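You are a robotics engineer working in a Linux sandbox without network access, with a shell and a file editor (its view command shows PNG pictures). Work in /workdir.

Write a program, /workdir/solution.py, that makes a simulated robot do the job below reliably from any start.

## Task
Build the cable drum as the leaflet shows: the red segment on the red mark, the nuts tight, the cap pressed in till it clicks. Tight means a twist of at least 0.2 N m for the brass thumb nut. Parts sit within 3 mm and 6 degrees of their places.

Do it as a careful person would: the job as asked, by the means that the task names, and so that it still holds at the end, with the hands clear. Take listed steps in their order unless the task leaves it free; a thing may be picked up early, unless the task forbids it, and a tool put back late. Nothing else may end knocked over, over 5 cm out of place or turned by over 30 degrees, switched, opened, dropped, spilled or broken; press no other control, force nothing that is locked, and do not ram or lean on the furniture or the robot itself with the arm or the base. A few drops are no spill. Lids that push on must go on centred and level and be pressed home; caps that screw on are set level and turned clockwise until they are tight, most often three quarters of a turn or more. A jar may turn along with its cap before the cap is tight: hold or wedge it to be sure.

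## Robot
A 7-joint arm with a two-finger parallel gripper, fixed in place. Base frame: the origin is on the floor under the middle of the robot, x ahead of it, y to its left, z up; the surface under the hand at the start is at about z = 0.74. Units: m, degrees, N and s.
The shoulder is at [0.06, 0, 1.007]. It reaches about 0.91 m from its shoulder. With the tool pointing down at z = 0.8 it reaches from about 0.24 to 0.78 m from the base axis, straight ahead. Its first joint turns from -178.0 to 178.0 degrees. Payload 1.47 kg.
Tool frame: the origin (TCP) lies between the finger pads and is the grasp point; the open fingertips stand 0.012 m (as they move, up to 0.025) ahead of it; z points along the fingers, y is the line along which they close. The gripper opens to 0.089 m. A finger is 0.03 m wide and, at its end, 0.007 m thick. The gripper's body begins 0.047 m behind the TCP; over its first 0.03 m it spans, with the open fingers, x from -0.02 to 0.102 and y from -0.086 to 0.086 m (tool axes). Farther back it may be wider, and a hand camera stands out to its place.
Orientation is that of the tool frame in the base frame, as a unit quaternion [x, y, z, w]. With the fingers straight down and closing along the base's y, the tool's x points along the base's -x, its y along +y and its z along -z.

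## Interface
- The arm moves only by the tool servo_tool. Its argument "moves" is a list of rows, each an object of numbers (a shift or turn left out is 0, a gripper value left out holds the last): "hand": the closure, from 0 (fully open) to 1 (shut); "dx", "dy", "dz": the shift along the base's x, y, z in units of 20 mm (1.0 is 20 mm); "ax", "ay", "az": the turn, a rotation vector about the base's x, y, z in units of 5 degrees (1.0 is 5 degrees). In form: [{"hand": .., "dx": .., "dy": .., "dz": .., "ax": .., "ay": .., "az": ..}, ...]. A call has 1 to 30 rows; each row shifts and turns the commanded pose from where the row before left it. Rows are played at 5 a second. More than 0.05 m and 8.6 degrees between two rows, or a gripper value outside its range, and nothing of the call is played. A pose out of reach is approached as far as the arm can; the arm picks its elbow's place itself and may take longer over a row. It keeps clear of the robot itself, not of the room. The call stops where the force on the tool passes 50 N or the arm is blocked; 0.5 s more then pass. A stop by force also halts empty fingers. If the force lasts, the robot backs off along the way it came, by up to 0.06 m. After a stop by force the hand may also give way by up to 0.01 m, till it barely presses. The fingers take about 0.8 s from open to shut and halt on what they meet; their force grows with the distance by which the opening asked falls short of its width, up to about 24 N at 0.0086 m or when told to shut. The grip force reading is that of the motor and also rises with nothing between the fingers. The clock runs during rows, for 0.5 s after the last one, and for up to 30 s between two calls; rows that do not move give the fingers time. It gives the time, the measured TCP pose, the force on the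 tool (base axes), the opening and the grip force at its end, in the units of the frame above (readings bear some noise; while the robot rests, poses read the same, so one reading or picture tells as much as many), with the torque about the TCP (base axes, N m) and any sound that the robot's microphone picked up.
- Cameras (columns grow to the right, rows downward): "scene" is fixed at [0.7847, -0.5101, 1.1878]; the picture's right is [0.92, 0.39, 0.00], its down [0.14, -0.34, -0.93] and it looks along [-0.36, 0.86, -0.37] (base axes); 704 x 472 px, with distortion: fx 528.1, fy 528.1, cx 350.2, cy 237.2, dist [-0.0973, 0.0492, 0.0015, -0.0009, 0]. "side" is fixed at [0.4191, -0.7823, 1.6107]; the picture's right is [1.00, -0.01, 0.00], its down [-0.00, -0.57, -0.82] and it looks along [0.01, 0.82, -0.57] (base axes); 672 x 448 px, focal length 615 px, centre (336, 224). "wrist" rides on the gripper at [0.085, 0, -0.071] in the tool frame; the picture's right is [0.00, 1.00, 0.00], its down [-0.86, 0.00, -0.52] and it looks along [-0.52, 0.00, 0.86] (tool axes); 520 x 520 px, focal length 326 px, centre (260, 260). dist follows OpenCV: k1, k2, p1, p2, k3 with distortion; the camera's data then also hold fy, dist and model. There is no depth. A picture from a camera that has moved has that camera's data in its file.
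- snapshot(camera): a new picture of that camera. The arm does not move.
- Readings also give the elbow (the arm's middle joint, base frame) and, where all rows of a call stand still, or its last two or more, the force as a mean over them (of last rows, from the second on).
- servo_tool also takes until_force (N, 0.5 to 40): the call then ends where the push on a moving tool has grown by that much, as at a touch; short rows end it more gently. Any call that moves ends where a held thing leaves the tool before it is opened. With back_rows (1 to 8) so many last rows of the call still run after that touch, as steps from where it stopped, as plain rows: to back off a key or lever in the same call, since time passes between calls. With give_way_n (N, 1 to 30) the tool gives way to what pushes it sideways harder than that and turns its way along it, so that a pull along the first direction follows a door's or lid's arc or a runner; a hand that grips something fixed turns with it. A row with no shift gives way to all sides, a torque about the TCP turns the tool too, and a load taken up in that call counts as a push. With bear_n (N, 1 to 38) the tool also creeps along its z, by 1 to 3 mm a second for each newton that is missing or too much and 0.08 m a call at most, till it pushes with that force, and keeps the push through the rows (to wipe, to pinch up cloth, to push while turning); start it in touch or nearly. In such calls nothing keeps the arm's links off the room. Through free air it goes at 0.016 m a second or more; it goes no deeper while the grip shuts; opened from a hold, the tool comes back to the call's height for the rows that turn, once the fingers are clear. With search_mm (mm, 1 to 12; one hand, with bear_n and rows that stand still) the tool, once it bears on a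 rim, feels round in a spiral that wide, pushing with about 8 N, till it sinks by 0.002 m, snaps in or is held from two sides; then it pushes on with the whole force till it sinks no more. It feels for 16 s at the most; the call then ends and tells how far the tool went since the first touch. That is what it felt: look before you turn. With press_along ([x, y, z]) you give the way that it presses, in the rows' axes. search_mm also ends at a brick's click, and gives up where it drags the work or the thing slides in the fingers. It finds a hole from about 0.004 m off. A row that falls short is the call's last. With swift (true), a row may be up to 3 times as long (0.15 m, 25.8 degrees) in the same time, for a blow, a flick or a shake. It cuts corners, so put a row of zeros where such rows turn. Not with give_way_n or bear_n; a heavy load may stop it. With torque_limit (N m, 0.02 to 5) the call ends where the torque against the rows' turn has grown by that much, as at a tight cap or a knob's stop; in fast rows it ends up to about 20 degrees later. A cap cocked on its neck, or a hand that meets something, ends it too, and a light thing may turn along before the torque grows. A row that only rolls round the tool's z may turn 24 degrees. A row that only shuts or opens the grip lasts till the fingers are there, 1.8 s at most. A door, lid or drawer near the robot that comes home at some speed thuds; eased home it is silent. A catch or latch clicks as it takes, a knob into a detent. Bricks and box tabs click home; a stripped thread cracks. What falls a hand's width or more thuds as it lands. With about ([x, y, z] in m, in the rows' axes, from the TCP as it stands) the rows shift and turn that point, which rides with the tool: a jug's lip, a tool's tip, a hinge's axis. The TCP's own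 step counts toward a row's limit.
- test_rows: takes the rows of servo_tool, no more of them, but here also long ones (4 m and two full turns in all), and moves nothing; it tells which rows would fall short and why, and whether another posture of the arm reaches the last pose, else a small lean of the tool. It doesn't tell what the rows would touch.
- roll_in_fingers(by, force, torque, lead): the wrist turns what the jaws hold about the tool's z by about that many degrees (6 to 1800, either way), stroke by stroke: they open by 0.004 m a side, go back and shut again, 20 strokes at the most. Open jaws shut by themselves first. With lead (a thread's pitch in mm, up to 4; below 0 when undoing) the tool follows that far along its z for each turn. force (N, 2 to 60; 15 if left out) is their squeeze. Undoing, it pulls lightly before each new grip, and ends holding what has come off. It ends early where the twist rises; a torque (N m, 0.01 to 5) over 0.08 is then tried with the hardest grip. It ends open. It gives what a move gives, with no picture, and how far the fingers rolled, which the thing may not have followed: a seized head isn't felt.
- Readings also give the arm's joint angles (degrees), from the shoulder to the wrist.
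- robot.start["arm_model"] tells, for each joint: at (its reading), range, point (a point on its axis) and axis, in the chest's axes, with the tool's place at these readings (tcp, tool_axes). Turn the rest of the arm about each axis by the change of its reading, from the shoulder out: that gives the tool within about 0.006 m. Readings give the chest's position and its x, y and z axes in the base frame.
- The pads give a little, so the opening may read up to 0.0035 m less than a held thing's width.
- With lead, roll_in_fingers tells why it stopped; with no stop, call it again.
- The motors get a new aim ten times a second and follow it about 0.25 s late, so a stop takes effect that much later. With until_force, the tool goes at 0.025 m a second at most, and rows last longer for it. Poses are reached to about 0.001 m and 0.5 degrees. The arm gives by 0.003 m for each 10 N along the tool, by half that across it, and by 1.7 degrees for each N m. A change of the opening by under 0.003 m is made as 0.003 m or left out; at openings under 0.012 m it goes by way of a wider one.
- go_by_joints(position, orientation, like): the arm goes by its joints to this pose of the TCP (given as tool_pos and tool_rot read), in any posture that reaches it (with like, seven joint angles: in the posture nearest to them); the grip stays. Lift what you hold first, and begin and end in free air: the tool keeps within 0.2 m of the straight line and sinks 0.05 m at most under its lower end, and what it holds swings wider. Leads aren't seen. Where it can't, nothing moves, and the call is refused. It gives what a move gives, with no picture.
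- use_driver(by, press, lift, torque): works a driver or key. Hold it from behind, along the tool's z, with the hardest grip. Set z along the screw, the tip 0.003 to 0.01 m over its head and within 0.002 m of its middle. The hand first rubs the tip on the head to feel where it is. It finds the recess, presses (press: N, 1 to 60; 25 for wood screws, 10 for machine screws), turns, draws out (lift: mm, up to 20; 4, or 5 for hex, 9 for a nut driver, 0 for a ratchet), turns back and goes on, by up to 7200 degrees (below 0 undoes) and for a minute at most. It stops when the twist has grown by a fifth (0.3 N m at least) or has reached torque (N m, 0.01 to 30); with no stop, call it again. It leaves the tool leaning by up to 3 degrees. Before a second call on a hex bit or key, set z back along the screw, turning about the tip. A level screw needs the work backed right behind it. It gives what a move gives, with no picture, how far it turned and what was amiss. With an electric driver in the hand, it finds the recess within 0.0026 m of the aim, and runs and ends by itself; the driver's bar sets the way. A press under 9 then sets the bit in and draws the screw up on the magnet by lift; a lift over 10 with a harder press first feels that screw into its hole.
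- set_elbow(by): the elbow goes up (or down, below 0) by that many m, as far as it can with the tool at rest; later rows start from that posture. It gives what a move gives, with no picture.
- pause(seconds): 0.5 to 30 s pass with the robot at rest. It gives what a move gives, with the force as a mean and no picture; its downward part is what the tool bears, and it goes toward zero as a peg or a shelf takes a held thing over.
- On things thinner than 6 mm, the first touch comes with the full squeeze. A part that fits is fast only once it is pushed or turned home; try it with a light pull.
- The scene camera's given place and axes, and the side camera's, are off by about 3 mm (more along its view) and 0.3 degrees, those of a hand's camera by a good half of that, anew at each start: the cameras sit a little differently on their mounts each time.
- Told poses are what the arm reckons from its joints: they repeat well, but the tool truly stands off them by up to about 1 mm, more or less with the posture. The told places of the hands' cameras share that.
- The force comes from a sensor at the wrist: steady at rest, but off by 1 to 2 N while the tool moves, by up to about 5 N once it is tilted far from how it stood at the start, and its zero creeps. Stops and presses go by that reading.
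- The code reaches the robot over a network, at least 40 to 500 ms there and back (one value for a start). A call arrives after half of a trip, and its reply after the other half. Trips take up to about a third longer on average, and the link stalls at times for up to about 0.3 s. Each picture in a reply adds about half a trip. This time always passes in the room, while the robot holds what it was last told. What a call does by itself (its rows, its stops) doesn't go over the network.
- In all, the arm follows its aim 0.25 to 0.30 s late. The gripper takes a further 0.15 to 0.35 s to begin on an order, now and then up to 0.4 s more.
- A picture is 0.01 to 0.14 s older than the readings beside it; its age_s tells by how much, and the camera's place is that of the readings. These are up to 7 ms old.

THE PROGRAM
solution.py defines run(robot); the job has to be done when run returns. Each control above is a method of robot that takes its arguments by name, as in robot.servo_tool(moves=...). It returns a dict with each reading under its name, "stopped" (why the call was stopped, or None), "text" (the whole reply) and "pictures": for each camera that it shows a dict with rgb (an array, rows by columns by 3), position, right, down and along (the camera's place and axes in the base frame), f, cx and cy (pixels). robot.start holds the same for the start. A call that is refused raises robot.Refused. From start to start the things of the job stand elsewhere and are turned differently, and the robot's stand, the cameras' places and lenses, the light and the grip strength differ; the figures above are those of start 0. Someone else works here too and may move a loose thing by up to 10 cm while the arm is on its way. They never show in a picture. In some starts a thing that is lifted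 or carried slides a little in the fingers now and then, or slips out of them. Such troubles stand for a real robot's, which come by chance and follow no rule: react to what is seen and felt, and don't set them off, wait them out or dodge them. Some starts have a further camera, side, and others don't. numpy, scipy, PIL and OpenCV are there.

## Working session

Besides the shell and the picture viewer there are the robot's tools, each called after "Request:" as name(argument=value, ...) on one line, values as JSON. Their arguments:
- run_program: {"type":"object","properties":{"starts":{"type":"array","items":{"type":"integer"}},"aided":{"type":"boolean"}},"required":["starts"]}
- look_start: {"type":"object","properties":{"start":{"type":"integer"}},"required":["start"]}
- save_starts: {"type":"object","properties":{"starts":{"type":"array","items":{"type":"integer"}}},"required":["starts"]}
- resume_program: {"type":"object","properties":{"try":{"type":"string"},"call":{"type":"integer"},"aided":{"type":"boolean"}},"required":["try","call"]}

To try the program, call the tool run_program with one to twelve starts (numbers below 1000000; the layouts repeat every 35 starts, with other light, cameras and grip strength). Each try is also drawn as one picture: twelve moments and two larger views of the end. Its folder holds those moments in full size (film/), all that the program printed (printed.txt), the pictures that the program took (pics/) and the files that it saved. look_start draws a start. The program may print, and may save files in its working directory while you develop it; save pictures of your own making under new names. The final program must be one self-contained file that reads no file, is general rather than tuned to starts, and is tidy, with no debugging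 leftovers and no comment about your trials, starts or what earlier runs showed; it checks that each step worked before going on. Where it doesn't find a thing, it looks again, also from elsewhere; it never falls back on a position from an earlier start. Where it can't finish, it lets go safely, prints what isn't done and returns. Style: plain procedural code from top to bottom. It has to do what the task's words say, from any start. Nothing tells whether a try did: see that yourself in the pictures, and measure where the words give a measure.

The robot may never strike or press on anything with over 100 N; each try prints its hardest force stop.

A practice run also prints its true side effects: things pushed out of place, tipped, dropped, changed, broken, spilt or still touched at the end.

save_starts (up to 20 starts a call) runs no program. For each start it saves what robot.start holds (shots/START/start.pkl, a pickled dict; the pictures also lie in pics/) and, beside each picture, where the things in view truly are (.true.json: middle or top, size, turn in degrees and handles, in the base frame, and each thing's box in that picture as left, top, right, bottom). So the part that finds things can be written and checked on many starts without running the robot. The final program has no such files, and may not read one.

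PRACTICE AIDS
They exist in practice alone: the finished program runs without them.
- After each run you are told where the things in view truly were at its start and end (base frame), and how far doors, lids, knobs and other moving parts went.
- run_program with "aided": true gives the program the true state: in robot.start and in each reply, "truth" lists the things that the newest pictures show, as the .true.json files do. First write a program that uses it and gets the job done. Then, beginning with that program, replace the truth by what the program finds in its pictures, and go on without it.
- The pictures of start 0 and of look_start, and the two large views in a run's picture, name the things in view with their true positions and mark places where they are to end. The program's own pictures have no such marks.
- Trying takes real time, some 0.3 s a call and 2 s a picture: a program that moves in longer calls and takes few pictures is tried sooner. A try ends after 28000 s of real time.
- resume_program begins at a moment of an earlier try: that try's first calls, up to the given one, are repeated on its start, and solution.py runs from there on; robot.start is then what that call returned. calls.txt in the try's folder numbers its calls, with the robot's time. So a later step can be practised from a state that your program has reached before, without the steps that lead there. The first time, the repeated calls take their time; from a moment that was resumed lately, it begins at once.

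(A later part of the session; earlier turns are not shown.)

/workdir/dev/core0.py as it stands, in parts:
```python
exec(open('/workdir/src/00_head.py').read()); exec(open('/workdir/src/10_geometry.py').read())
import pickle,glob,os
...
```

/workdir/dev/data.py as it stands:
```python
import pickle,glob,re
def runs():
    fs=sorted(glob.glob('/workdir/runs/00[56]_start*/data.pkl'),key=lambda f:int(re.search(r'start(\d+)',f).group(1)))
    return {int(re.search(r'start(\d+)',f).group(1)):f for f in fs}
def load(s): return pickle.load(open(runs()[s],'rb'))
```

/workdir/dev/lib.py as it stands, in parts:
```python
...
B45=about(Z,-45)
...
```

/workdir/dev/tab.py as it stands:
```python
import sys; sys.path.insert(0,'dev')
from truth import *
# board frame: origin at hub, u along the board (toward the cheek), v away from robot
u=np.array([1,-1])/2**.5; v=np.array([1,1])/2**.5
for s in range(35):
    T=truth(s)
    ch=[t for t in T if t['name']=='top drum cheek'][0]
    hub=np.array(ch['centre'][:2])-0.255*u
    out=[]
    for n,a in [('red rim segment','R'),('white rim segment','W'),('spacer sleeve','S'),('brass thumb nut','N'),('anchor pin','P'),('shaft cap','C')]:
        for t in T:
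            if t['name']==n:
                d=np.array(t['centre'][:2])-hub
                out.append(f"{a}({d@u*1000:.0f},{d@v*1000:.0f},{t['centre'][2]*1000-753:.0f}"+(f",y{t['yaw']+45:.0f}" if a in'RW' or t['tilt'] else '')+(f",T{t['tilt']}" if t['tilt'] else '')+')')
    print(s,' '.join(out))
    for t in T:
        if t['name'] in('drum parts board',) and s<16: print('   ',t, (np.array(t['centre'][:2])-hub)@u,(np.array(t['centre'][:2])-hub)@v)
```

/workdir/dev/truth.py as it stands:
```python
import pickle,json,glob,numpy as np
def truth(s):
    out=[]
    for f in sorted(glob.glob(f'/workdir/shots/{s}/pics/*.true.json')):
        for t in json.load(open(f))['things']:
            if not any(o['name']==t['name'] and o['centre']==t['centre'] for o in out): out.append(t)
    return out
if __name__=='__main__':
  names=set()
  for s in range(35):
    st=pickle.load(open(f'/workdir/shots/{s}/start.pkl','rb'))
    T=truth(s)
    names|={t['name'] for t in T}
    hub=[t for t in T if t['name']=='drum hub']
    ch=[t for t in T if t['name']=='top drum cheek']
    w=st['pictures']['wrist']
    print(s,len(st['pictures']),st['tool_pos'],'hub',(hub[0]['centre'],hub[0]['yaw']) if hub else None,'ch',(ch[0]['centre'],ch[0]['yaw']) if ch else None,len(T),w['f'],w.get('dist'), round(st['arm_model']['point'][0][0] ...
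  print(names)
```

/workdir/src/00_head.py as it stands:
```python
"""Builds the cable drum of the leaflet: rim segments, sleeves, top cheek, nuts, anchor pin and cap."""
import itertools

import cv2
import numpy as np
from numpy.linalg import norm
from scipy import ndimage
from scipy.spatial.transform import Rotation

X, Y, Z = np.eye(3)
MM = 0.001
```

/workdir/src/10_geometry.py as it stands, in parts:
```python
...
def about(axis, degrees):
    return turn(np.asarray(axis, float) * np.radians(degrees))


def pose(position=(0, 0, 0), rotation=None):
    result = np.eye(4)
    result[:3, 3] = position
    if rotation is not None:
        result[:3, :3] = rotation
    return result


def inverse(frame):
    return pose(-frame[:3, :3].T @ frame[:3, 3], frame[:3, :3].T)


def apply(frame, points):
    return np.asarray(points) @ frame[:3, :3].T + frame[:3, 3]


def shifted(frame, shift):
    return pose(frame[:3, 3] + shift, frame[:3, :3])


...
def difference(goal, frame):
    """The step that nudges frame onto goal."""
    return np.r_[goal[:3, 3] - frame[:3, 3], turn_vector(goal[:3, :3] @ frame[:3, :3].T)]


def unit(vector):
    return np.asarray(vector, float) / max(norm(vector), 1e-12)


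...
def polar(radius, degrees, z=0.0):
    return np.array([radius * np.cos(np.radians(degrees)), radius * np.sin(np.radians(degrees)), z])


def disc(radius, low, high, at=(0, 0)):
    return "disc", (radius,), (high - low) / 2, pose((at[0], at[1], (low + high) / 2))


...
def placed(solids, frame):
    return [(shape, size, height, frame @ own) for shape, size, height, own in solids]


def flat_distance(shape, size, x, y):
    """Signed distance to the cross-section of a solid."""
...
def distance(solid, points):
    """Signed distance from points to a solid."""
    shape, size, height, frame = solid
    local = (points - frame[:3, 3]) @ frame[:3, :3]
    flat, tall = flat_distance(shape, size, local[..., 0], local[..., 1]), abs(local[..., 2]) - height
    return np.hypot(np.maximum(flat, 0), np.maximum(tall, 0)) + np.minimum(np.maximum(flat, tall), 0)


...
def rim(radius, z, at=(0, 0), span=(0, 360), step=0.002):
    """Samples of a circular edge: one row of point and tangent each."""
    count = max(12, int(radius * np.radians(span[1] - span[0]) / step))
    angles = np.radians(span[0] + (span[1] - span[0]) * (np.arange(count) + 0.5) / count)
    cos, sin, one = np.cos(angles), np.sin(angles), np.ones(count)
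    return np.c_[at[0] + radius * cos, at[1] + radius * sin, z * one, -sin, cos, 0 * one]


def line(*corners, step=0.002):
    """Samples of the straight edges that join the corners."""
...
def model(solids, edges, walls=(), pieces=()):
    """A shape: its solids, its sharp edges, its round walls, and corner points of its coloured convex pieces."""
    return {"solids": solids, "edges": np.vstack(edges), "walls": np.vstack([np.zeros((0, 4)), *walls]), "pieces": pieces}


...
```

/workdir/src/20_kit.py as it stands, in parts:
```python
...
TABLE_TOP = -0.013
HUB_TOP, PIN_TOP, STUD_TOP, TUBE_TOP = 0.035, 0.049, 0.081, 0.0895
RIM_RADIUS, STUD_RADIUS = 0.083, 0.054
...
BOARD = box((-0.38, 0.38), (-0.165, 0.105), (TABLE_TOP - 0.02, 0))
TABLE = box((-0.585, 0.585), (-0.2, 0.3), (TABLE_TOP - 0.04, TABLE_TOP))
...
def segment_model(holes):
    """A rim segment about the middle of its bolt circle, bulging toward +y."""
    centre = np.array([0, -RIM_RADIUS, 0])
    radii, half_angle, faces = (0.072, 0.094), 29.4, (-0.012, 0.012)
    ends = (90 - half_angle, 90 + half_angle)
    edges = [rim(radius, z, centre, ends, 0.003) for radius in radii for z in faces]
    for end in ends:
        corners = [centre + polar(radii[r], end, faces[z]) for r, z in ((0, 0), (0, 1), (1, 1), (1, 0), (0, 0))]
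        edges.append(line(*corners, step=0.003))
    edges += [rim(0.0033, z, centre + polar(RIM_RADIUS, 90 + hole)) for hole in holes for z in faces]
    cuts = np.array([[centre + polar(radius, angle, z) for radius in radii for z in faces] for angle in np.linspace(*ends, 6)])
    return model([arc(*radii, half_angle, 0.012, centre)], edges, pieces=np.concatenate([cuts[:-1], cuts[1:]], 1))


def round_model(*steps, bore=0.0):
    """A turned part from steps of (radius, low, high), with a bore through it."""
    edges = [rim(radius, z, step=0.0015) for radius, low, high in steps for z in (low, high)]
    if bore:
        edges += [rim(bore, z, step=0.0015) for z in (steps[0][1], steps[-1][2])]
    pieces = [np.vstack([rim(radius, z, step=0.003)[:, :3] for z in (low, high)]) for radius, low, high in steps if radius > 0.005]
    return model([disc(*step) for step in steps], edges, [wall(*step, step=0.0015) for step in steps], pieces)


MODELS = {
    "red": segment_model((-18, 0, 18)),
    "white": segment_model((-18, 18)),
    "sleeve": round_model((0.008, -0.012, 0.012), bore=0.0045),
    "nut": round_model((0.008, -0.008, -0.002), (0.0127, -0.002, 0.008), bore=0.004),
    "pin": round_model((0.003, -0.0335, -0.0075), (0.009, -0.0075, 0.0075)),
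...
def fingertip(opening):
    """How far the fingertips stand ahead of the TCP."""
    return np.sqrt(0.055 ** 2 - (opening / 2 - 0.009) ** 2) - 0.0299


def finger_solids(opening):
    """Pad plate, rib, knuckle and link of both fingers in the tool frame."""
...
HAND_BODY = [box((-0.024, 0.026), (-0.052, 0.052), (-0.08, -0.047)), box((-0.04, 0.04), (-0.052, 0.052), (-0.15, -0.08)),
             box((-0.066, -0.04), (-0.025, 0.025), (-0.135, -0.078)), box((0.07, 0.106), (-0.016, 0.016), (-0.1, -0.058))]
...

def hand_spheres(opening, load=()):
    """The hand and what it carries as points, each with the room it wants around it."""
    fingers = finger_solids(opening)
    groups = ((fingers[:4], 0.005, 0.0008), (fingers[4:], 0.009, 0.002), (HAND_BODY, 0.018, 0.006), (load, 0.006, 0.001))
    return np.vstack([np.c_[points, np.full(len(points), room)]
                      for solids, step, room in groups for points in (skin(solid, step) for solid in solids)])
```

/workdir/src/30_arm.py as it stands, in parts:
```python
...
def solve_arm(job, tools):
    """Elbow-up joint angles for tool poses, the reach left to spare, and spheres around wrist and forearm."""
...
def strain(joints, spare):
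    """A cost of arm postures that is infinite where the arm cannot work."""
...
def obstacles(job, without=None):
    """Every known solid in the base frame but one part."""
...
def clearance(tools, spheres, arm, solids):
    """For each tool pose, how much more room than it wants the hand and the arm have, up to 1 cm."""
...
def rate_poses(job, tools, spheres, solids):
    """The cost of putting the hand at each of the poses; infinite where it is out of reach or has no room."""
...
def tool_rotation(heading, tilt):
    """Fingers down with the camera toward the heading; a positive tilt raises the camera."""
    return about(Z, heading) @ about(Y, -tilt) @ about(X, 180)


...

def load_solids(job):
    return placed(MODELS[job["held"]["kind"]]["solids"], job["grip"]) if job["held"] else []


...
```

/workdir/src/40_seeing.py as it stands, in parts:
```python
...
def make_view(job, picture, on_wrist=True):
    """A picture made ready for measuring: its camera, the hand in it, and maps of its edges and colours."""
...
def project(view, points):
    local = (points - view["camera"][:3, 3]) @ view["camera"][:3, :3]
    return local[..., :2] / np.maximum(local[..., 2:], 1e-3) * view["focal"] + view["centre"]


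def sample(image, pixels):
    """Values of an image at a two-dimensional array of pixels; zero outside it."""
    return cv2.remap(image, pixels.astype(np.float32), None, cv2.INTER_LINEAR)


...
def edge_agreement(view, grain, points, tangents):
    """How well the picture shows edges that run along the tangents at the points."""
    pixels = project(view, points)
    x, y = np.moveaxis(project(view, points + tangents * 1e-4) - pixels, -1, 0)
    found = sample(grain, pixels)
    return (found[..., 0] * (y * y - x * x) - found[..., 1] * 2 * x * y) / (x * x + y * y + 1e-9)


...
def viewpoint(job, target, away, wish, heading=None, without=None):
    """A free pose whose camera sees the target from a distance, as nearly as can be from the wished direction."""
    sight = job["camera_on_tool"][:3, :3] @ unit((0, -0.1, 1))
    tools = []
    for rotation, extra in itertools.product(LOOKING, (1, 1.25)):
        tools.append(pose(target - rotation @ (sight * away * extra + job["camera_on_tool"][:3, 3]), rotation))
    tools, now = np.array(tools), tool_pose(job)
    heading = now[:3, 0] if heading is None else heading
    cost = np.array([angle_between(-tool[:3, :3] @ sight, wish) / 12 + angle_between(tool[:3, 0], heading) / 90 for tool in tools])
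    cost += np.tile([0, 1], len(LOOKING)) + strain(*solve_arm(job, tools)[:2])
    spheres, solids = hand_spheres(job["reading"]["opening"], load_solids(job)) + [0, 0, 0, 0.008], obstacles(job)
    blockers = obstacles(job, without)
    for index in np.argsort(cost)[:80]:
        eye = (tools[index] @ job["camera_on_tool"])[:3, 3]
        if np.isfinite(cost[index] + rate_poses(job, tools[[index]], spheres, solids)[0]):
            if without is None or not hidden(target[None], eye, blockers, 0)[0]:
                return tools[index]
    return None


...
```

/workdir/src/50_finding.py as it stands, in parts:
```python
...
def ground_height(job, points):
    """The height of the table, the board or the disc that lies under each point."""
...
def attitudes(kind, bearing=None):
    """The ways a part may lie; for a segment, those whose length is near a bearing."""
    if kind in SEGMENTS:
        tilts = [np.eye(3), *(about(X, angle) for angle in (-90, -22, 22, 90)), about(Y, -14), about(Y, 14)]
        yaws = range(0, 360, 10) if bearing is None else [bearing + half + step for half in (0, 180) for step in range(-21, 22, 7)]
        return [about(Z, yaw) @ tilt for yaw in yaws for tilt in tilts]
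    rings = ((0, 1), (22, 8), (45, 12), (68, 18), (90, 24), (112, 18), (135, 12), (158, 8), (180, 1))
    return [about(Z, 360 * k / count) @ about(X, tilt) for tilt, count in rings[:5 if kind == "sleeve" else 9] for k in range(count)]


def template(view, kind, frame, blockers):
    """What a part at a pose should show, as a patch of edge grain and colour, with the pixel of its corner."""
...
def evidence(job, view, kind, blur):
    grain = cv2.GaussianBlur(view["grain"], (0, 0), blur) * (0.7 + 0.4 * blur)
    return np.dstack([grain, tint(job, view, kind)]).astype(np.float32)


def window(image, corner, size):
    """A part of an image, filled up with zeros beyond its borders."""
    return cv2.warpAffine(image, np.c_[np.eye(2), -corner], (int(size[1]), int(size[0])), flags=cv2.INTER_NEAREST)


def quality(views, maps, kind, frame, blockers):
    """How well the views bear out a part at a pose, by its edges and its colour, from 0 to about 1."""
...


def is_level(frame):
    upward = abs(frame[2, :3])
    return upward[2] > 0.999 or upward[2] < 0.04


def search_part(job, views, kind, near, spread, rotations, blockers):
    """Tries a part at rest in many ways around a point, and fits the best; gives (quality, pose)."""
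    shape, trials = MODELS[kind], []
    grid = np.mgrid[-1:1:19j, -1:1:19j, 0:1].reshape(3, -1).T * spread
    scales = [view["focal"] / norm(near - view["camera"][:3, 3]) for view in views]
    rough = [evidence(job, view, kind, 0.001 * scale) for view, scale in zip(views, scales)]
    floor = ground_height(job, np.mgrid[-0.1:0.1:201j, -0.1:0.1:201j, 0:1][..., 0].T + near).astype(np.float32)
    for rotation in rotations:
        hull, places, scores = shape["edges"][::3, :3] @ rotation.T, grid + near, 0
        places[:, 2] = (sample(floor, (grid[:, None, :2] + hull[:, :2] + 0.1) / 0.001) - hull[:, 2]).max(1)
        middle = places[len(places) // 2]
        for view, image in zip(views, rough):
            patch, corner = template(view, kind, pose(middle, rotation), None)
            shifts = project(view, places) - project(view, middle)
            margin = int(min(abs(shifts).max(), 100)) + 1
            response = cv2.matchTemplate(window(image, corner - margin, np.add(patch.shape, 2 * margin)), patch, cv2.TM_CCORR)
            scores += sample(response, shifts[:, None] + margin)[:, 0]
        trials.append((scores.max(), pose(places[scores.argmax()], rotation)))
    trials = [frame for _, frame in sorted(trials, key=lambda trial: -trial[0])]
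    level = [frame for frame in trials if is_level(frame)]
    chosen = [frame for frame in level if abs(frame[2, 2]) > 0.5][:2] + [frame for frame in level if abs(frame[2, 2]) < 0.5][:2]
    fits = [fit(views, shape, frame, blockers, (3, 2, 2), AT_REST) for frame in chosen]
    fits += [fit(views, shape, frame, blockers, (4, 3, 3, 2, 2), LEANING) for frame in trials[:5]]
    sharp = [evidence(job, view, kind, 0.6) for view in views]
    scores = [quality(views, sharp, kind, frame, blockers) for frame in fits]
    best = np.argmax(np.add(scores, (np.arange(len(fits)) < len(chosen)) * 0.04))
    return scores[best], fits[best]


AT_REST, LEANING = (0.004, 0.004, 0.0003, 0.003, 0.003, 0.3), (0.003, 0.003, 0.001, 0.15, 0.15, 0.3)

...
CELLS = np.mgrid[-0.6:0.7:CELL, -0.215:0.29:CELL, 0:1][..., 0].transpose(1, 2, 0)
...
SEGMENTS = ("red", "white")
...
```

```bash
cd /workdir && python3 dev/t_find.py 19 20 25 34 >/dev/null; python3 dev/tab.py | grep -E '^(19|20|25|27|34|17) ' | sed -E 's/[RW]\([^)]*\) //g'
```

```text
17 S(-371,-125,13) S(-70,-186,-5,y3,T90) S(4,-138,13) N(65,-138,8) N(126,-197,-5,y-106,T180) N(185,-138,8) P(273,-137,21) C(227,-136,10)
19 S(-275,-67,13) S(-264,99,13) S(-105,-173,-1) N(67,-177,-2,y-35,T55) N(126,-138,8) N(196,-132,8) P(336,-139,23) C(261,-140,10)
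20 S(-161,-174,-1) S(9,-174,-1) S(4,-138,13) N(50,-174,-1,y-123,T66) N(126,-138,8) N(175,-135,8) P(358,-139,21) C(261,-140,10)
25 S(-406,-180,-5,y-31,T90) S(-136,-190,-5,y180,T90) S(169,-175,-1) N(-58,-160,8) N(114,-129,8) N(185,-138,8) P(351,-126,23,y140,T4) C(261,-140,10)
27 S(-100,-139,13) S(-21,-183,-5,y1,T90) S(-241,-188,-5,y-1,T90) N(65,-138,8) N(15,-150,8) N(194,-154,8) P(283,-156,21,y-6,T180) C(255,-139,10)
34 S(-400,-83,-5,y93,T90) S(71,-174,-1) S(15,-190,-5,y1,T90) N(-193,-160,8) N(-90,-177,-1,y-62,T55) N(182,-176,-2,y-31,T55) P(336,-139,23) C(261,-140,10)
```

View /workdir/view/a.png

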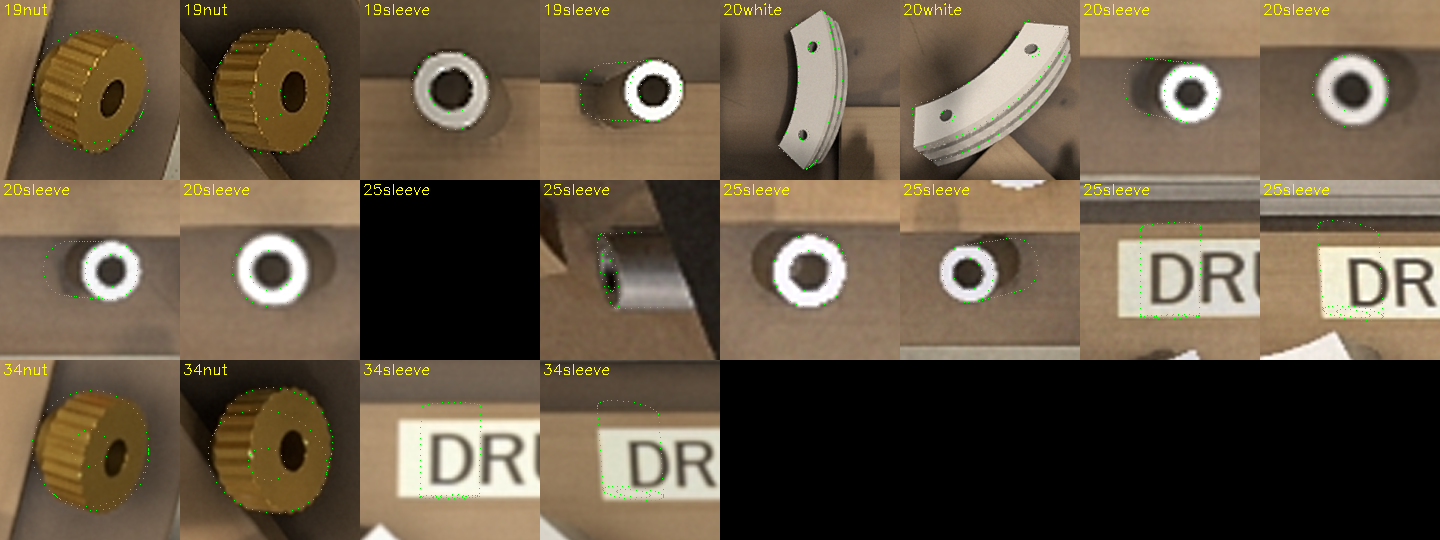

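```bash
cd /workdir && python3 - <<'E'
p='/workdir/src/50_finding.py'; s=open(p).read()
a=s.index("def search_part"); b=s.index("AT_REST, LEANING =")
s=s[:a]+'''def best_rests(job, views, kind, near, spread, rotations):
    """For each rotation, the place of rest near a point that suits the views best, as (score, pose), the best first."""
    grid, trials = np.mgrid[-1:1:19j, -1:1:19j, 0:1].reshape(3, -1).T * spread, []
    maps = [evidence(job, view, kind, 0.0008 * view["focal"] / norm(near - view["camera"][:3, 3])) for view in views]
    floor = ground_height(job, np.mgrid[-0.1:0.1:201j, -0.1:0.1:201j, 0:1][..., 0].T + near).astype(np.float32)
    for rotation in rotations:
        hull, places, scores = MODELS[kind]["edges"][::3, :3] @ rotation.T, grid + near, 0
        places[:, 2] = (sample(floor, (grid[:, None, :2] + hull[:, :2] + 0.1) / 0.001) - hull[:, 2]).max(1)
        middle = places[len(places) // 2]
        for view, image in zip(views, maps):
            patch, corner = template(view, kind, pose(middle, rotation), None)
            shifts = project(view, places) - project(view, middle)
            margin = int(min(abs(shifts).max(), 100)) + 1
            response = cv2.matchTemplate(window(image, corner - margin, np.add(patch.shape, 2 * margin)), patch, cv2.TM_CCORR)
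            scores += sample(response, shifts[:, None] + margin)[:, 0]
        trials.append((scores.max(), pose(places[scores.argmax()], rotation)))
    return sorted(trials, key=lambda trial: -trial[0])


def search_part(job, views, kind, near, spread, rotations, blockers):
    """Tries a part at rest in many ways around a point, and fits the best; gives (quality, pose)."""
    shape, trials = MODELS[kind], [frame for _, frame in best_rests(job, views, kind, near, spread, rotations)]
    level = [frame for frame in trials if abs(frame[2, 2]) > 0.999][:2] + [frame for frame in trials if abs(frame[2, 2]) < 0.001][:2]
    fits = [fit(views, shape, frame, blockers, (3, 2, 2), AT_REST) for frame in level]
    wobbles = [about(polar(1, bearing), 9) for bearing in range(0, 360, 60)] + [np.eye(3)]
    finer = best_rests(job, views, kind, trials[0][:3, 3], spread, [wobble @ frame[:3, :3] for frame in trials[:6] for wobble in wobbles])
    for _, frame in finer[:5]:
        frame = fit(views, shape, frame, blockers, (4, 3, 3, 2, 2), LEANING)
        if abs(frame[2, 2]) < np.cos(np.radians(LEAST_LEAN.get(kind, 0))) or not fits:
            fits.append(frame)
    sharp = [evidence(job, view, kind, 0.6) for view in views]
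    scores = [quality(views, sharp, kind, frame, blockers) for frame in fits]
    best = np.argmax(np.add(scores, (np.arange(len(fits)) < len(level)) * 0.03))
    return scores[best], fits[best]


LEAST_LEAN = {"sleeve": 35, "nut": 14, "pin": 14, "cap": 14}
'''+s[b:]
a=s.index("def is_level"); b=s.index("def best_rests"); s=s[:a]+s[b:]
s=s.replace("rings = ((0, 1), (22, 8), (45, 12), (68, 18), (90, 24), (112, 18), (135, 12), (158, 8), (180, 1))","rings = ((0, 1), (25, 8), (52, 18), (70, 20), (90, 24), (110, 20), (130, 14), (155, 8), (180, 1))")
s=s.replace("(-90, -22, 22, 90)","(-90, -25, 25, 90)")
open(p,'w').write(s)
p='/workdir/src/20_kit.py'; s=open(p).read()
s=s.replace("edges += [rim(bore, z, step=0.0015)","edges += [rim(bore, z, step=0.0006)")
s=s.replace("edges += [rim(0.0033, z, centre + polar(RIM_RADIUS, 90 + hole))","edges += [rim(0.0033, z, centre + polar(RIM_RADIUS, 90 + hole), step=0.001)")
open(p,'w').write(s)
E
(python3 dev/t_find.py 1 5 7 11 17 18 > /tmp/a.txt &  python3 dev/t_find.py 19 20 25 27 30 33 34 > /tmp/b.txt; wait); cat /tmp/a.txt /tmp/b.txt
```

```text
1 14 w75 w75 w75 r75 w74 w69 c73 n72 p67 n64 N49 s59 s55 S57 30s
5 14 w79 w79 w78 r78 w77 w77 c78 n70 n63 P64 n51 s60 S48 S52 34s
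7 14 w78 w78 r77 w74 w72 w70 c74 n70 p67 n54 N48 s60 s60 S55 25s
11 14 w81 r79 w78 w76 w76 w71 c82 p73 n70 n69 N66 s64 s61 S56 22s
17 14 w75 w71 r71 w69 w69 w67 c71 P73 n68 n68 N64 s63 s61 s41!(e9 t90/90) 28s
18 14 r78 w76 w76 w75 w73 W62 c78 n71 n71 p68 N65 s64 S28 s45!(e268 t99/0) 31s
19 14 w81 w78 w78 r77 w76 W44 c82 N70 n75 p73 n69 s62 s57 s55 38s
20 14 w79!(e4 t0/0) w79 r78 w76 w71 W72 c79 P74 n72 n66 N67 s62 s57 s52 32s
25 14 w81 w78 r77 w76 w72 w71 c70 n70 P54 n58 n54 S20 s55 s45!(e282 t90/90) 33s
27 14 w79 r78 w77 w77 w77 w73 c70 P62 n53 n52 n45 s59 S54 s46!(e236 t90/0) 30s
30 14 w77 r76 w75 w73 w70 W57 c77 n66 n65 P60 n58 s60 s56 s52 42s
33 14 w78 w77 r76 w75 w75 w74 c75 N73 n70 n68 p60 s66 s64 s59 24s
34 14 w78 w77 w75 w75 r74 w69 c73 N66 N67 n63 p62 S53 s59 s46!(e298 t90/90) 31s
```

```bash
cd /workdir && cat > src/45_kit_search.py <<'E'


# ---------------------------------------------------------------- finding the kit

TABLE_HEIGHT = 0.74
CHEEK_REST = pose((0.255, 0, 0.013))
BOARD_CORNERS = [(-0.38, -0.165, 0), (0.38, -0.165, 0), (0.38, 0.105, 0), (-0.38, 0.105, 0), (-0.38, -0.165, 0)]
LAYOUT = model([disc(0.1, 0, HUB_TOP), disc(0.1, 0, 0.013, CHEEK_REST[:2, 3])],
               [rim(0.1, HUB_TOP, step=0.008), rim(0.1, 0.013, CHEEK_REST[:2, 3], step=0.008), line(*BOARD_CORNERS, step=0.015)])


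def guess_kit(views):
    """The pose at which the board with its two dark discs best suits the views, and how well it does."""
    grains = [cv2.GaussianBlur(view["grain"], (0, 0), 2) * 2 for view in views]
    darkness = [np.exp(-(view["image"].mean(2) / view["image"].mean()) ** 4 - (view["chroma"] ** 2).sum(2) / 0.05) for view in views]

    def scores(places, rotation, edges, inside):
        total = 0
        for view, grain, dark in zip(views, grains, darkness):
            for first in range(0, len(places), 20000):
                some = places[first:first + 20000, None]
                part = (edge_agreement(view, grain, some + edges[:, :3] @ rotation.T, edges[:, 3:] @ rotation.T).mean(1)
                        + 0.5 * sample(dark, project(view, some + inside @ rotation.T)).mean(1))
                total = total + np.pad(part, (first, len(places) - first - len(part)))
        return total / len(views)

    grid = np.mgrid[0:0.9:0.008, -0.8:0.8:0.008, 0:1][..., 0].transpose(1, 2, 0) + Z * (TABLE_HEIGHT - TABLE_TOP)
    face = rim(0.07, HUB_TOP, step=0.03)[:, :3]
    round_ones = scores(grid.reshape(-1, 3), np.eye(3), rim(0.1, HUB_TOP, step=0.015), face).reshape(grid.shape[:2])
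    peaks = round_ones == ndimage.maximum_filter(round_ones, 9)
    places = grid[peaks][np.argsort(-round_ones[peaks])[:8]]
    places = (places[:, None] + np.mgrid[-1:2, -1:2, 0:1].reshape(3, -1).T * 0.006).reshape(-1, 3)
    faces = np.vstack([face, face + CHEEK_REST[:3, 3] - Z * HUB_TOP])
    table = np.array([scores(places, about(Z, yaw), LAYOUT["edges"], faces) for yaw in range(0, 360, 2)])
    yaw, place = np.unravel_index(table.argmax(), table.shape)
    frame = fit(views, LAYOUT, pose(places[place], about(Z, 2 * yaw)), [], (6, 4, 3), (0.01, 0.01, 0.001, 1e-4, 1e-4, 0.1))
    return frame, table.max()
E
python3 - <<'E'
exec(open('/workdir/dev/lib.py').read())
from truth import truth
for s in range(35):
    st=pickle.load(open(f'/workdir/shots/{s}/start.pkl','rb')); job=dict(reading=st,mount=np.eye(4)); t=time.time()
    V=[make_view(job,p) for p in st['pictures'].values()]
    ch=[t for t in truth(s) if t['name']=='top drum cheek'][0]; K=pose(np.r_[ch['centre'][:2],.7533]-B45@[.255,0,0],B45)
    F,q=guess_kit(V); d=difference(F,K); out=f"{s} n{len(V)} q{q:.2f} {norm(d[:3])*1e3:.0f}mm {np.degrees(d[5]):.1f}"
    F,q=guess_kit([v for v,n in zip(V,st['pictures']) if n=='wrist']); d=difference(F,K)
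    print(out,f"| wrist q{q:.2f} {norm(d[:3])*1e3:.0f}mm {np.degrees(d[5]):.0f}",end='\n' if s%2 else '      ')
E
```

```text
0 n3 q1.21 4mm 0.2 | wrist q1.15 4mm 0      1 n3 q0.93 9mm -0.0 | wrist q0.84 4mm 0
2 n3 q1.10 4mm 0.0 | wrist q0.98 4mm -0      3 n3 q1.08 3mm -0.1 | wrist q1.12 3mm 0
4 n3 q1.11 2mm 0.1 | wrist q0.59 258mm 70      5 n3 q1.02 5mm -0.3 | wrist q0.95 4mm -0
6 n3 q1.09 13mm 0.4 | wrist q1.23 3mm 0      7 n3 q1.15 5mm -0.1 | wrist q1.11 3mm 0
8 n3 q0.92 1mm 0.2 | wrist q1.09 0mm 0      9 n3 q1.15 5mm -0.2 | wrist q1.01 2mm -0
10 n3 q1.19 4mm 0.0 | wrist q1.17 4mm -0      11 n3 q1.15 2mm -0.1 | wrist q0.93 2mm -0
12 n3 q1.20 1mm 0.1 | wrist q1.18 3mm 0      13 n3 q1.24 3mm -0.1 | wrist q1.03 4mm 0
14 n3 q1.15 3mm 0.0 | wrist q0.97 1mm -0      15 n3 q1.00 4mm 0.3 | wrist q0.84 19mm 5
16 n3 q1.15 3mm -0.1 | wrist q0.94 3mm -0      17 n3 q1.09 5mm -0.2 | wrist q1.13 2mm -0
18 n3 q1.22 3mm 0.4 | wrist q1.03 3mm -0      19 n3 q1.16 1mm -0.2 | wrist q0.90 1mm -0
20 n3 q1.09 3mm -0.0 | wrist q1.04 4mm -0      21 n3 q1.11 5mm 0.0 | wrist q1.01 3mm 0
22 n3 q1.11 0mm -0.2 | wrist q0.88 1mm -0      23 n3 q1.13 2mm 0.1 | wrist q0.78 17mm 5
24 n3 q1.04 5mm 0.6 | wrist q1.01 4mm -0      25 n3 q1.12 3mm 0.0 | wrist q1.11 2mm 0
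26 n3 q1.16 4mm 0.1 | wrist q0.87 3mm -0      27 n3 q0.86 6mm 0.7 | wrist q0.70 3mm -0
28 n3 q1.12 2mm 0.0 | wrist q0.90 3mm -0      29 n3 q1.26 2mm -0.3 | wrist q1.14 4mm 0
30 n3 q1.24 2mm 0.2 | wrist q1.11 2mm 0      31 n3 q1.09 2mm -0.2 | wrist q0.67 2mm 0
32 n3 q1.08 2mm 0.0 | wrist q0.95 3mm -0      33 n3 q1.14 2mm -0.3 | wrist q1.02 2mm 0
34 n3 q0.98 5mm 0.1 | wrist q0.65 30mm 5      
```

```bash
cd /workdir
cat > src/60_grasps.py <<'E'


# ---------------------------------------------------------------- planning grasps

def symmetries(kind):
    """The turns that leave a part as it is."""
    spins = [about(Z, angle) for angle in range(0, 360, 15)] if kind in ROUND else [np.eye(3)]
    flips = [np.eye(3), about(Y, 180)] if kind in (*SEGMENTS, "sleeve") else [np.eye(3)]
    return np.array([pose(rotation=spin @ flip) for flip in flips for spin in spins])


def squared_up(kind, frame):
    """The same pose of a round part, spun so that its x axis is level."""
    axis = frame[:3, 2]
    if kind not in ROUND or abs(axis[2]) > 0.999:
        return frame
    level = unit(np.cross(Z, axis))
    return pose(frame[:3, 3], np.c_[level, np.cross(axis, level), axis])


def make_hold(frame, width, tilt, aside, depth, cost):
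    """Fingers that close along a frame's y on its origin, which lies aside of their middle and behind their tips."""
    tool = frame @ pose(rotation=tool_rotation(0, tilt)) @ pose((-aside, 0, depth - fingertip(width)))
    return {"tool": tool, "width": width, "tilt": tilt, "aside": aside, "cost": cost}


def round_holds(width, low, high, tilts):
    """Holds across a cylinder, rated by how much of its length the pads touch."""
    holds, heights = [], np.arange(low, high, 0.0005)
    for tilt in tilts:
        for aside, depth in itertools.product((0,) if tilt % 180 == 0 else (-0.01, -0.005, 0, 0.005, 0.01), np.arange(-0.008, 0.0081, 0.002)):
            hold = make_hold(pose((0, 0, (low + high) / 2)), width, tilt, aside, depth, 0)
            x, _, z = apply(inverse(hold["tool"]), heights[:, None] * Z).T
            touch = ((abs(x) < 0.015) & (z < fingertip(width))).sum() * 0.0005
            if touch >= 0.0055:
                holds.append(dict(hold, cost=max(min(0.016, high - low) - touch, 0) * 120 + abs(aside) * 30 + abs(depth - 0.004) * 20))
    return holds


def end_holds(length, middle):
    """Holds of a round part by its two end faces."""
    frame = pose((0, 0, middle), about(X, 90))
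    return [make_hold(frame, length, 0, 0, depth, 1.5 - depth * 60) for depth in (0.003, 0.0055, 0.008)]


def segment_holds():
    """Holds across the rim of a segment, and across its flat faces for one that lies on its side."""
    holds = []
    for angle, side, tilt, depth in itertools.product((0, -8, 8, -14, 14), (0, 180), (0, -12, 12, -25, 25, 38), (0.005, 0, -0.004)):
        frame = pose((0, -RIM_RADIUS, 0), about(Z, angle)) @ pose((0, RIM_RADIUS - 0.0008, 0), about(Z, side))
        holds.append(make_hold(frame, 0.0236, tilt, 0, depth, abs(angle) / 16 + abs(tilt) / 30 + (0.005 - depth) * 100))
    for over, tilt, depth in itertools.product((-90, 90), (0, -15, 15, -30, 30, 45), (0.004, 0, -0.003)):
        frame = pose((0, -0.001, 0), about(X, over))
        holds.append(make_hold(frame, 0.024, tilt, 0, depth, 1 + abs(tilt) / 40 + (0.004 - depth) * 80))
    return holds


ROUND = ("sleeve", "nut", "pin", "cap")
HOLDS = {
    "red": segment_holds(),
    "white": segment_holds(),
    "sleeve": round_holds(0.016, -0.012, 0.012, range(-90, 91, 10)) + end_holds(0.024, 0),
    "nut": round_holds(0.0254, -0.002, 0.008, range(-180, 180, 10)) + end_holds(0.016, 0),
    "pin": round_holds(0.018, -0.0075, 0.0075, range(-180, 180, 10)),
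    "cap": round_holds(0.032, -0.005, 0.005, range(-180, 180, 10)) + end_holds(0.02, -0.005),
    "cheek": [make_hold(pose((0, 0, 0.0075), about(Z, spin)), 0.0456, tilt, 0, 0.0055 - 0.015 * abs(np.sin(np.radians(tilt))), abs(tilt) / 12)
              for spin in range(0, 360, 15) for tilt in (0, -8, 8, -15, 15)],
}
PICK_GAPS, RELEASE_GAP = (0.016, 0.008), 0.007


def hand_corners(opening):
    """A few outermost points of the hand, for a first quick test of room."""
    corners = np.vstack([skin(solid, 1) for solid in finger_solids(opening)[:4] + finger_solids(opening)[-2:] + HAND_BODY])
    return np.c_[corners, np.full(len(corners), 0.0005)]


def rough_costs(job, tools, width, solids):
    """A first cost of many tool poses: the arm's strain and the lean of the hand, infinite where it cannot be."""
    cost = np.where(tools[:, 2, 2] < -0.3, 1 + tools[:, 2, 2] + 2 * tools[:, 2, 1] ** 2, np.inf)
    usable = np.flatnonzero(np.isfinite(cost))
    for first in range(0, len(usable), 2000):
        batch = usable[first:first + 2000]
        batch = batch[clearance(tools[batch], hand_corners(width + RELEASE_GAP), np.zeros((len(batch), 0, 3)), solids) >= 0]
        free = cost[batch]
        cost[usable[first:first + 2000]] = np.inf
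        if len(batch):
            cost[batch] = free + strain(*solve_arm(job, tools[batch])[:2])
    return cost


def approach_pose(tool):
    return tool @ pose((0, 0, -0.04))


def hand_cost(job, tool, width, gap, solids):
    """The cost of coming to a pose with open fingers, closing them there, and going up with a load, or the reverse."""
    way = [tool, tool @ pose((0, 0, -0.015)), approach_pose(tool)]
    opened = rate_poses(job, way, hand_spheres(width + gap), solids).max()
    if np.isinf(opened):
        return opened
    return max(opened, rate_poses(job, [tool, shifted(tool, Z * 0.015), shifted(tool, Z * 0.035)], hand_spheres(width), solids).max())


def best_of(job, tools, costs, width, gaps, solids):
    """Of tool poses with rough costs, the cheapest that passes the full test, as (cost, index, gap)."""
    best = (np.inf, None, None)
    for index in np.argsort(costs)[:6]:
        for rank, gap in enumerate(gaps):
            if costs[index] + 0.5 * rank < best[0]:
                best = min(best, (costs[index] + 0.5 * rank + hand_cost(job, tools[index], width, gap, solids), index, gap), key=lambda entry: entry[0])
    return best


def plan_move(job, part, goals, holds):
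    """The best way to take a part and bring it to one of the goals, given as (pose, cost); None if there is none."""
    kind, solids = part["kind"], obstacles(job, part)
    sources = squared_up(kind, part["pose"]) @ symmetries(kind)
    targets = np.concatenate([goal @ symmetries(kind) for goal, _ in goals])
    target_costs = np.repeat([cost for _, cost in goals], len(sources))
    tools, options = np.array([hold["tool"] for hold in holds]), []
    for width in {hold["width"] for hold in holds}:
        group = np.flatnonzero([hold["width"] == width for hold in holds])
        picks = rough_costs(job, (sources[None] @ tools[group, None]).reshape(-1, 4, 4), width, solids).reshape(len(group), -1)
        group, picks = group[np.isfinite(picks.min(1))], picks[np.isfinite(picks.min(1))]
        places = rough_costs(job, (targets[None] @ tools[group, None]).reshape(-1, 4, 4), width, solids).reshape(len(group), len(targets))
        options += [(holds[index], pick, place + target_costs) for index, pick, place in zip(group, picks, places)]
    options.sort(key=lambda option: option[0]["cost"] + option[1].min() + option[2].min())
    plans = []
    for hold, picks, places in options[:60]:
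        if len(plans) >= 5 or np.isinf(places.min()):
            break
        pick_cost, source, gap = best_of(job, sources @ hold["tool"], picks, hold["width"], PICK_GAPS, solids)
        if np.isfinite(pick_cost):
            place_cost, target, _ = best_of(job, targets @ hold["tool"], places, hold["width"], (RELEASE_GAP,), solids)
            if np.isfinite(place_cost):
                plans.append({"cost": hold["cost"] + pick_cost + place_cost, "hold": hold, "gap": gap,
                              "source": sources[source], "target": targets[target]})
    return min(plans, key=lambda plan: plan["cost"], default=None)


def free_spots(job, part, room):
    """A few places on the board or the table with room around them and within easy reach."""
    cells = CELLS[::4, ::4].reshape(-1, 3)
    points = apply(job["kit"], cells)
    board, table = (flat_distance("box", solid[1], *(cells - solid[3][:3, 3])[:, :2].T) for solid in (BOARD, TABLE))
    points[:, 2] = job["kit"][2, 3] + np.where(board < 0, 0, TABLE_TOP)
    space = np.min([distance(solid, points + Z * 0.012) for solid in obstacles(job, part) if solid[1] not in (BOARD[1], TABLE[1])], 0)
    reach = norm((points - job["arm"]["shoulder"])[:, :2], axis=1)
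    cost = abs(reach - 0.48) * 6 + np.maximum(room + 0.04 - space, 0) * 30 + norm(points - part["pose"][:3, 3], axis=1)
    cost[(space < room) | (abs(board) < room * 0.7) | (table > -room - 0.015)] = np.inf
    spots = []
    while len(spots) < 4 and np.isfinite(cost.min()):
        spots.append((points[cost.argmin()], cost.min() * 0.3))
        cost[norm(points - spots[-1][0], axis=1) < 0.07] = np.inf
    return spots


def resting_goals(job, part, rotations):
    """Goals that set a part down at free spots in the given rotations, or let it go just over them."""
    goals = []
    for spot, cost in free_spots(job, part, 0.055 if part["kind"] in SEGMENTS else 0.028):
        for rotation, gap in itertools.product(rotations, (0, 0.003)):
            lowest = (MODELS[part["kind"]]["edges"][:, :3] @ rotation[2]).min()
            goals.append((pose(spot + Z * (gap - lowest), rotation), cost + gap * 200))
    return goals
E
python3 - <<'E'
import re
p='/workdir/src/20_kit.py'; s=open(p).read()
s=s.replace('''def hand_spheres(opening, load=()):
    """The hand and what it carries as points, each with the room it wants around it."""
    fingers = finger_solids(opening)
    groups = ((fingers[:4], 0.005, 0.0008), (fingers[4:], 0.009, 0.002), (HAND_BODY, 0.018, 0.006), (load, 0.006, 0.001))
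    return np.vstack([np.c_[points, np.full(len(points), room)]
                      for solids, step, room in groups for points in (skin(solid, step) for solid in solids)])''','''def spheres_on(solids, step, room):
    """Points over solids, each with the room it wants around it."""
    return np.vstack([np.zeros((0, 4))] + [np.c_[points, np.full(len(points), room)] for points in (skin(solid, step) for solid in solids)])


@functools.lru_cache(64)
def hand_spheres(opening):
    fingers = finger_solids(opening)
    return np.vstack([spheres_on(fingers[:4], 0.005, 0.0008), spheres_on(fingers[4:], 0.009, 0.002), spheres_on(HAND_BODY, 0.018, 0.005)])''')
s=s.replace('HUES =','SEGMENTS, ROUND = ("red", "white"), ("sleeve", "nut", "pin", "cap")\nCOUNTS = {"red": 1, "white": 5, "sleeve": 3, "cheek": 1, "nut": 3, "pin": 1, "cap": 1}\nHUES =')
open(p,'w').write(s)
p='/workdir/src/00_head.py'; s=open(p).read(); s=s.replace("import itertools","import functools\nimport itertools"); open(p,'w').write(s)
p='/workdir/src/50_finding.py'; s=open(p).read(); s=re.sub(r'\nSEGMENTS = .*','',s); s=re.sub(r'\nCOUNTS = .*','',s); open(p,'w').write(s)
p='/workdir/src/60_grasps.py'; s=open(p).read(); s=re.sub(r'\nROUND = .*','',s); open(p,'w').write(s)
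p='/workdir/src/30_arm.py'; s=open(p).read()
s=s.replace('''def load_solids(job):
    return placed(MODELS[job["held"]["kind"]]["solids"], job["grip"]) if job["held"] else []''','''def moving_spheres(job):
    """The hand as it stands with what it carries."""
    load = placed(MODELS[job["held"]["kind"]]["solids"], job["grip"]) if job["held"] else []
    return np.vstack([hand_spheres(round(job["reading"]["opening"], 3)), spheres_on(load, 0.006, 0.001)])''')
s=s.replace('hand_spheres(job["reading"]["opening"], load_solids(job))','moving_spheres(job)'); open(p,'w').write(s)
p='/workdir/src/40_seeing.py'; s=open(p).read(); s=s.replace('hand_spheres(job["reading"]["opening"], load_solids(job))','moving_spheres(job)'); open(p,'w').write(s)
E
python3 - <<'E'
exec(open('/workdir/dev/lib.py').read())
print({k:len(v) for k,v in HOLDS.items()})
from truth import truth
print([t for t in truth(30) if t['tilt']>20], [t for t in truth(19) if t['tilt']>20])
E
```

```text
{'red': 216, 'white': 216, 'sleeve': 575, 'nut': 725, 'pin': 880, 'cap': 756, 'cheek': 120}
[{'name': 'white rim segment', 'centre': [0.069, 0.409, 0.755], 'size': [0.092, 0.031, 0.024], 'yaw': -53.0, 'tilt': 90, 'foot_top_z': [0.734, 0.777], 'box': [230, 207, 252, 234]}, {'name': 'anchor pin', 'centre': [0.645, -0.049, 0.749], 'size': [0.018, 0.018, 0.041], 'yaw': 50.0, 'tilt': 91, 'foot_top_z': [0.736, 0.762], 'box': [493, 382, 521, 404]}] [{'name': 'white rim segment', 'centre': [0.192, 0.425, 0.755], 'size': [0.092, 0.031, 0.024], 'yaw': -19.0, 'tilt': 90, 'foot_top_z': [0.734, 0.777], 'box': [202, 236, 244, 255]}, {'name': 'brass thumb nut', 'centre': [0.5, 0.144, 0.751], 'size': [0.026, 0.026, 0.016], 'yaw': -80.0, 'tilt': 55, 'foot_top_z': [0.732, 0.771], 'box': [352, 324, 368, 340]}]
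```

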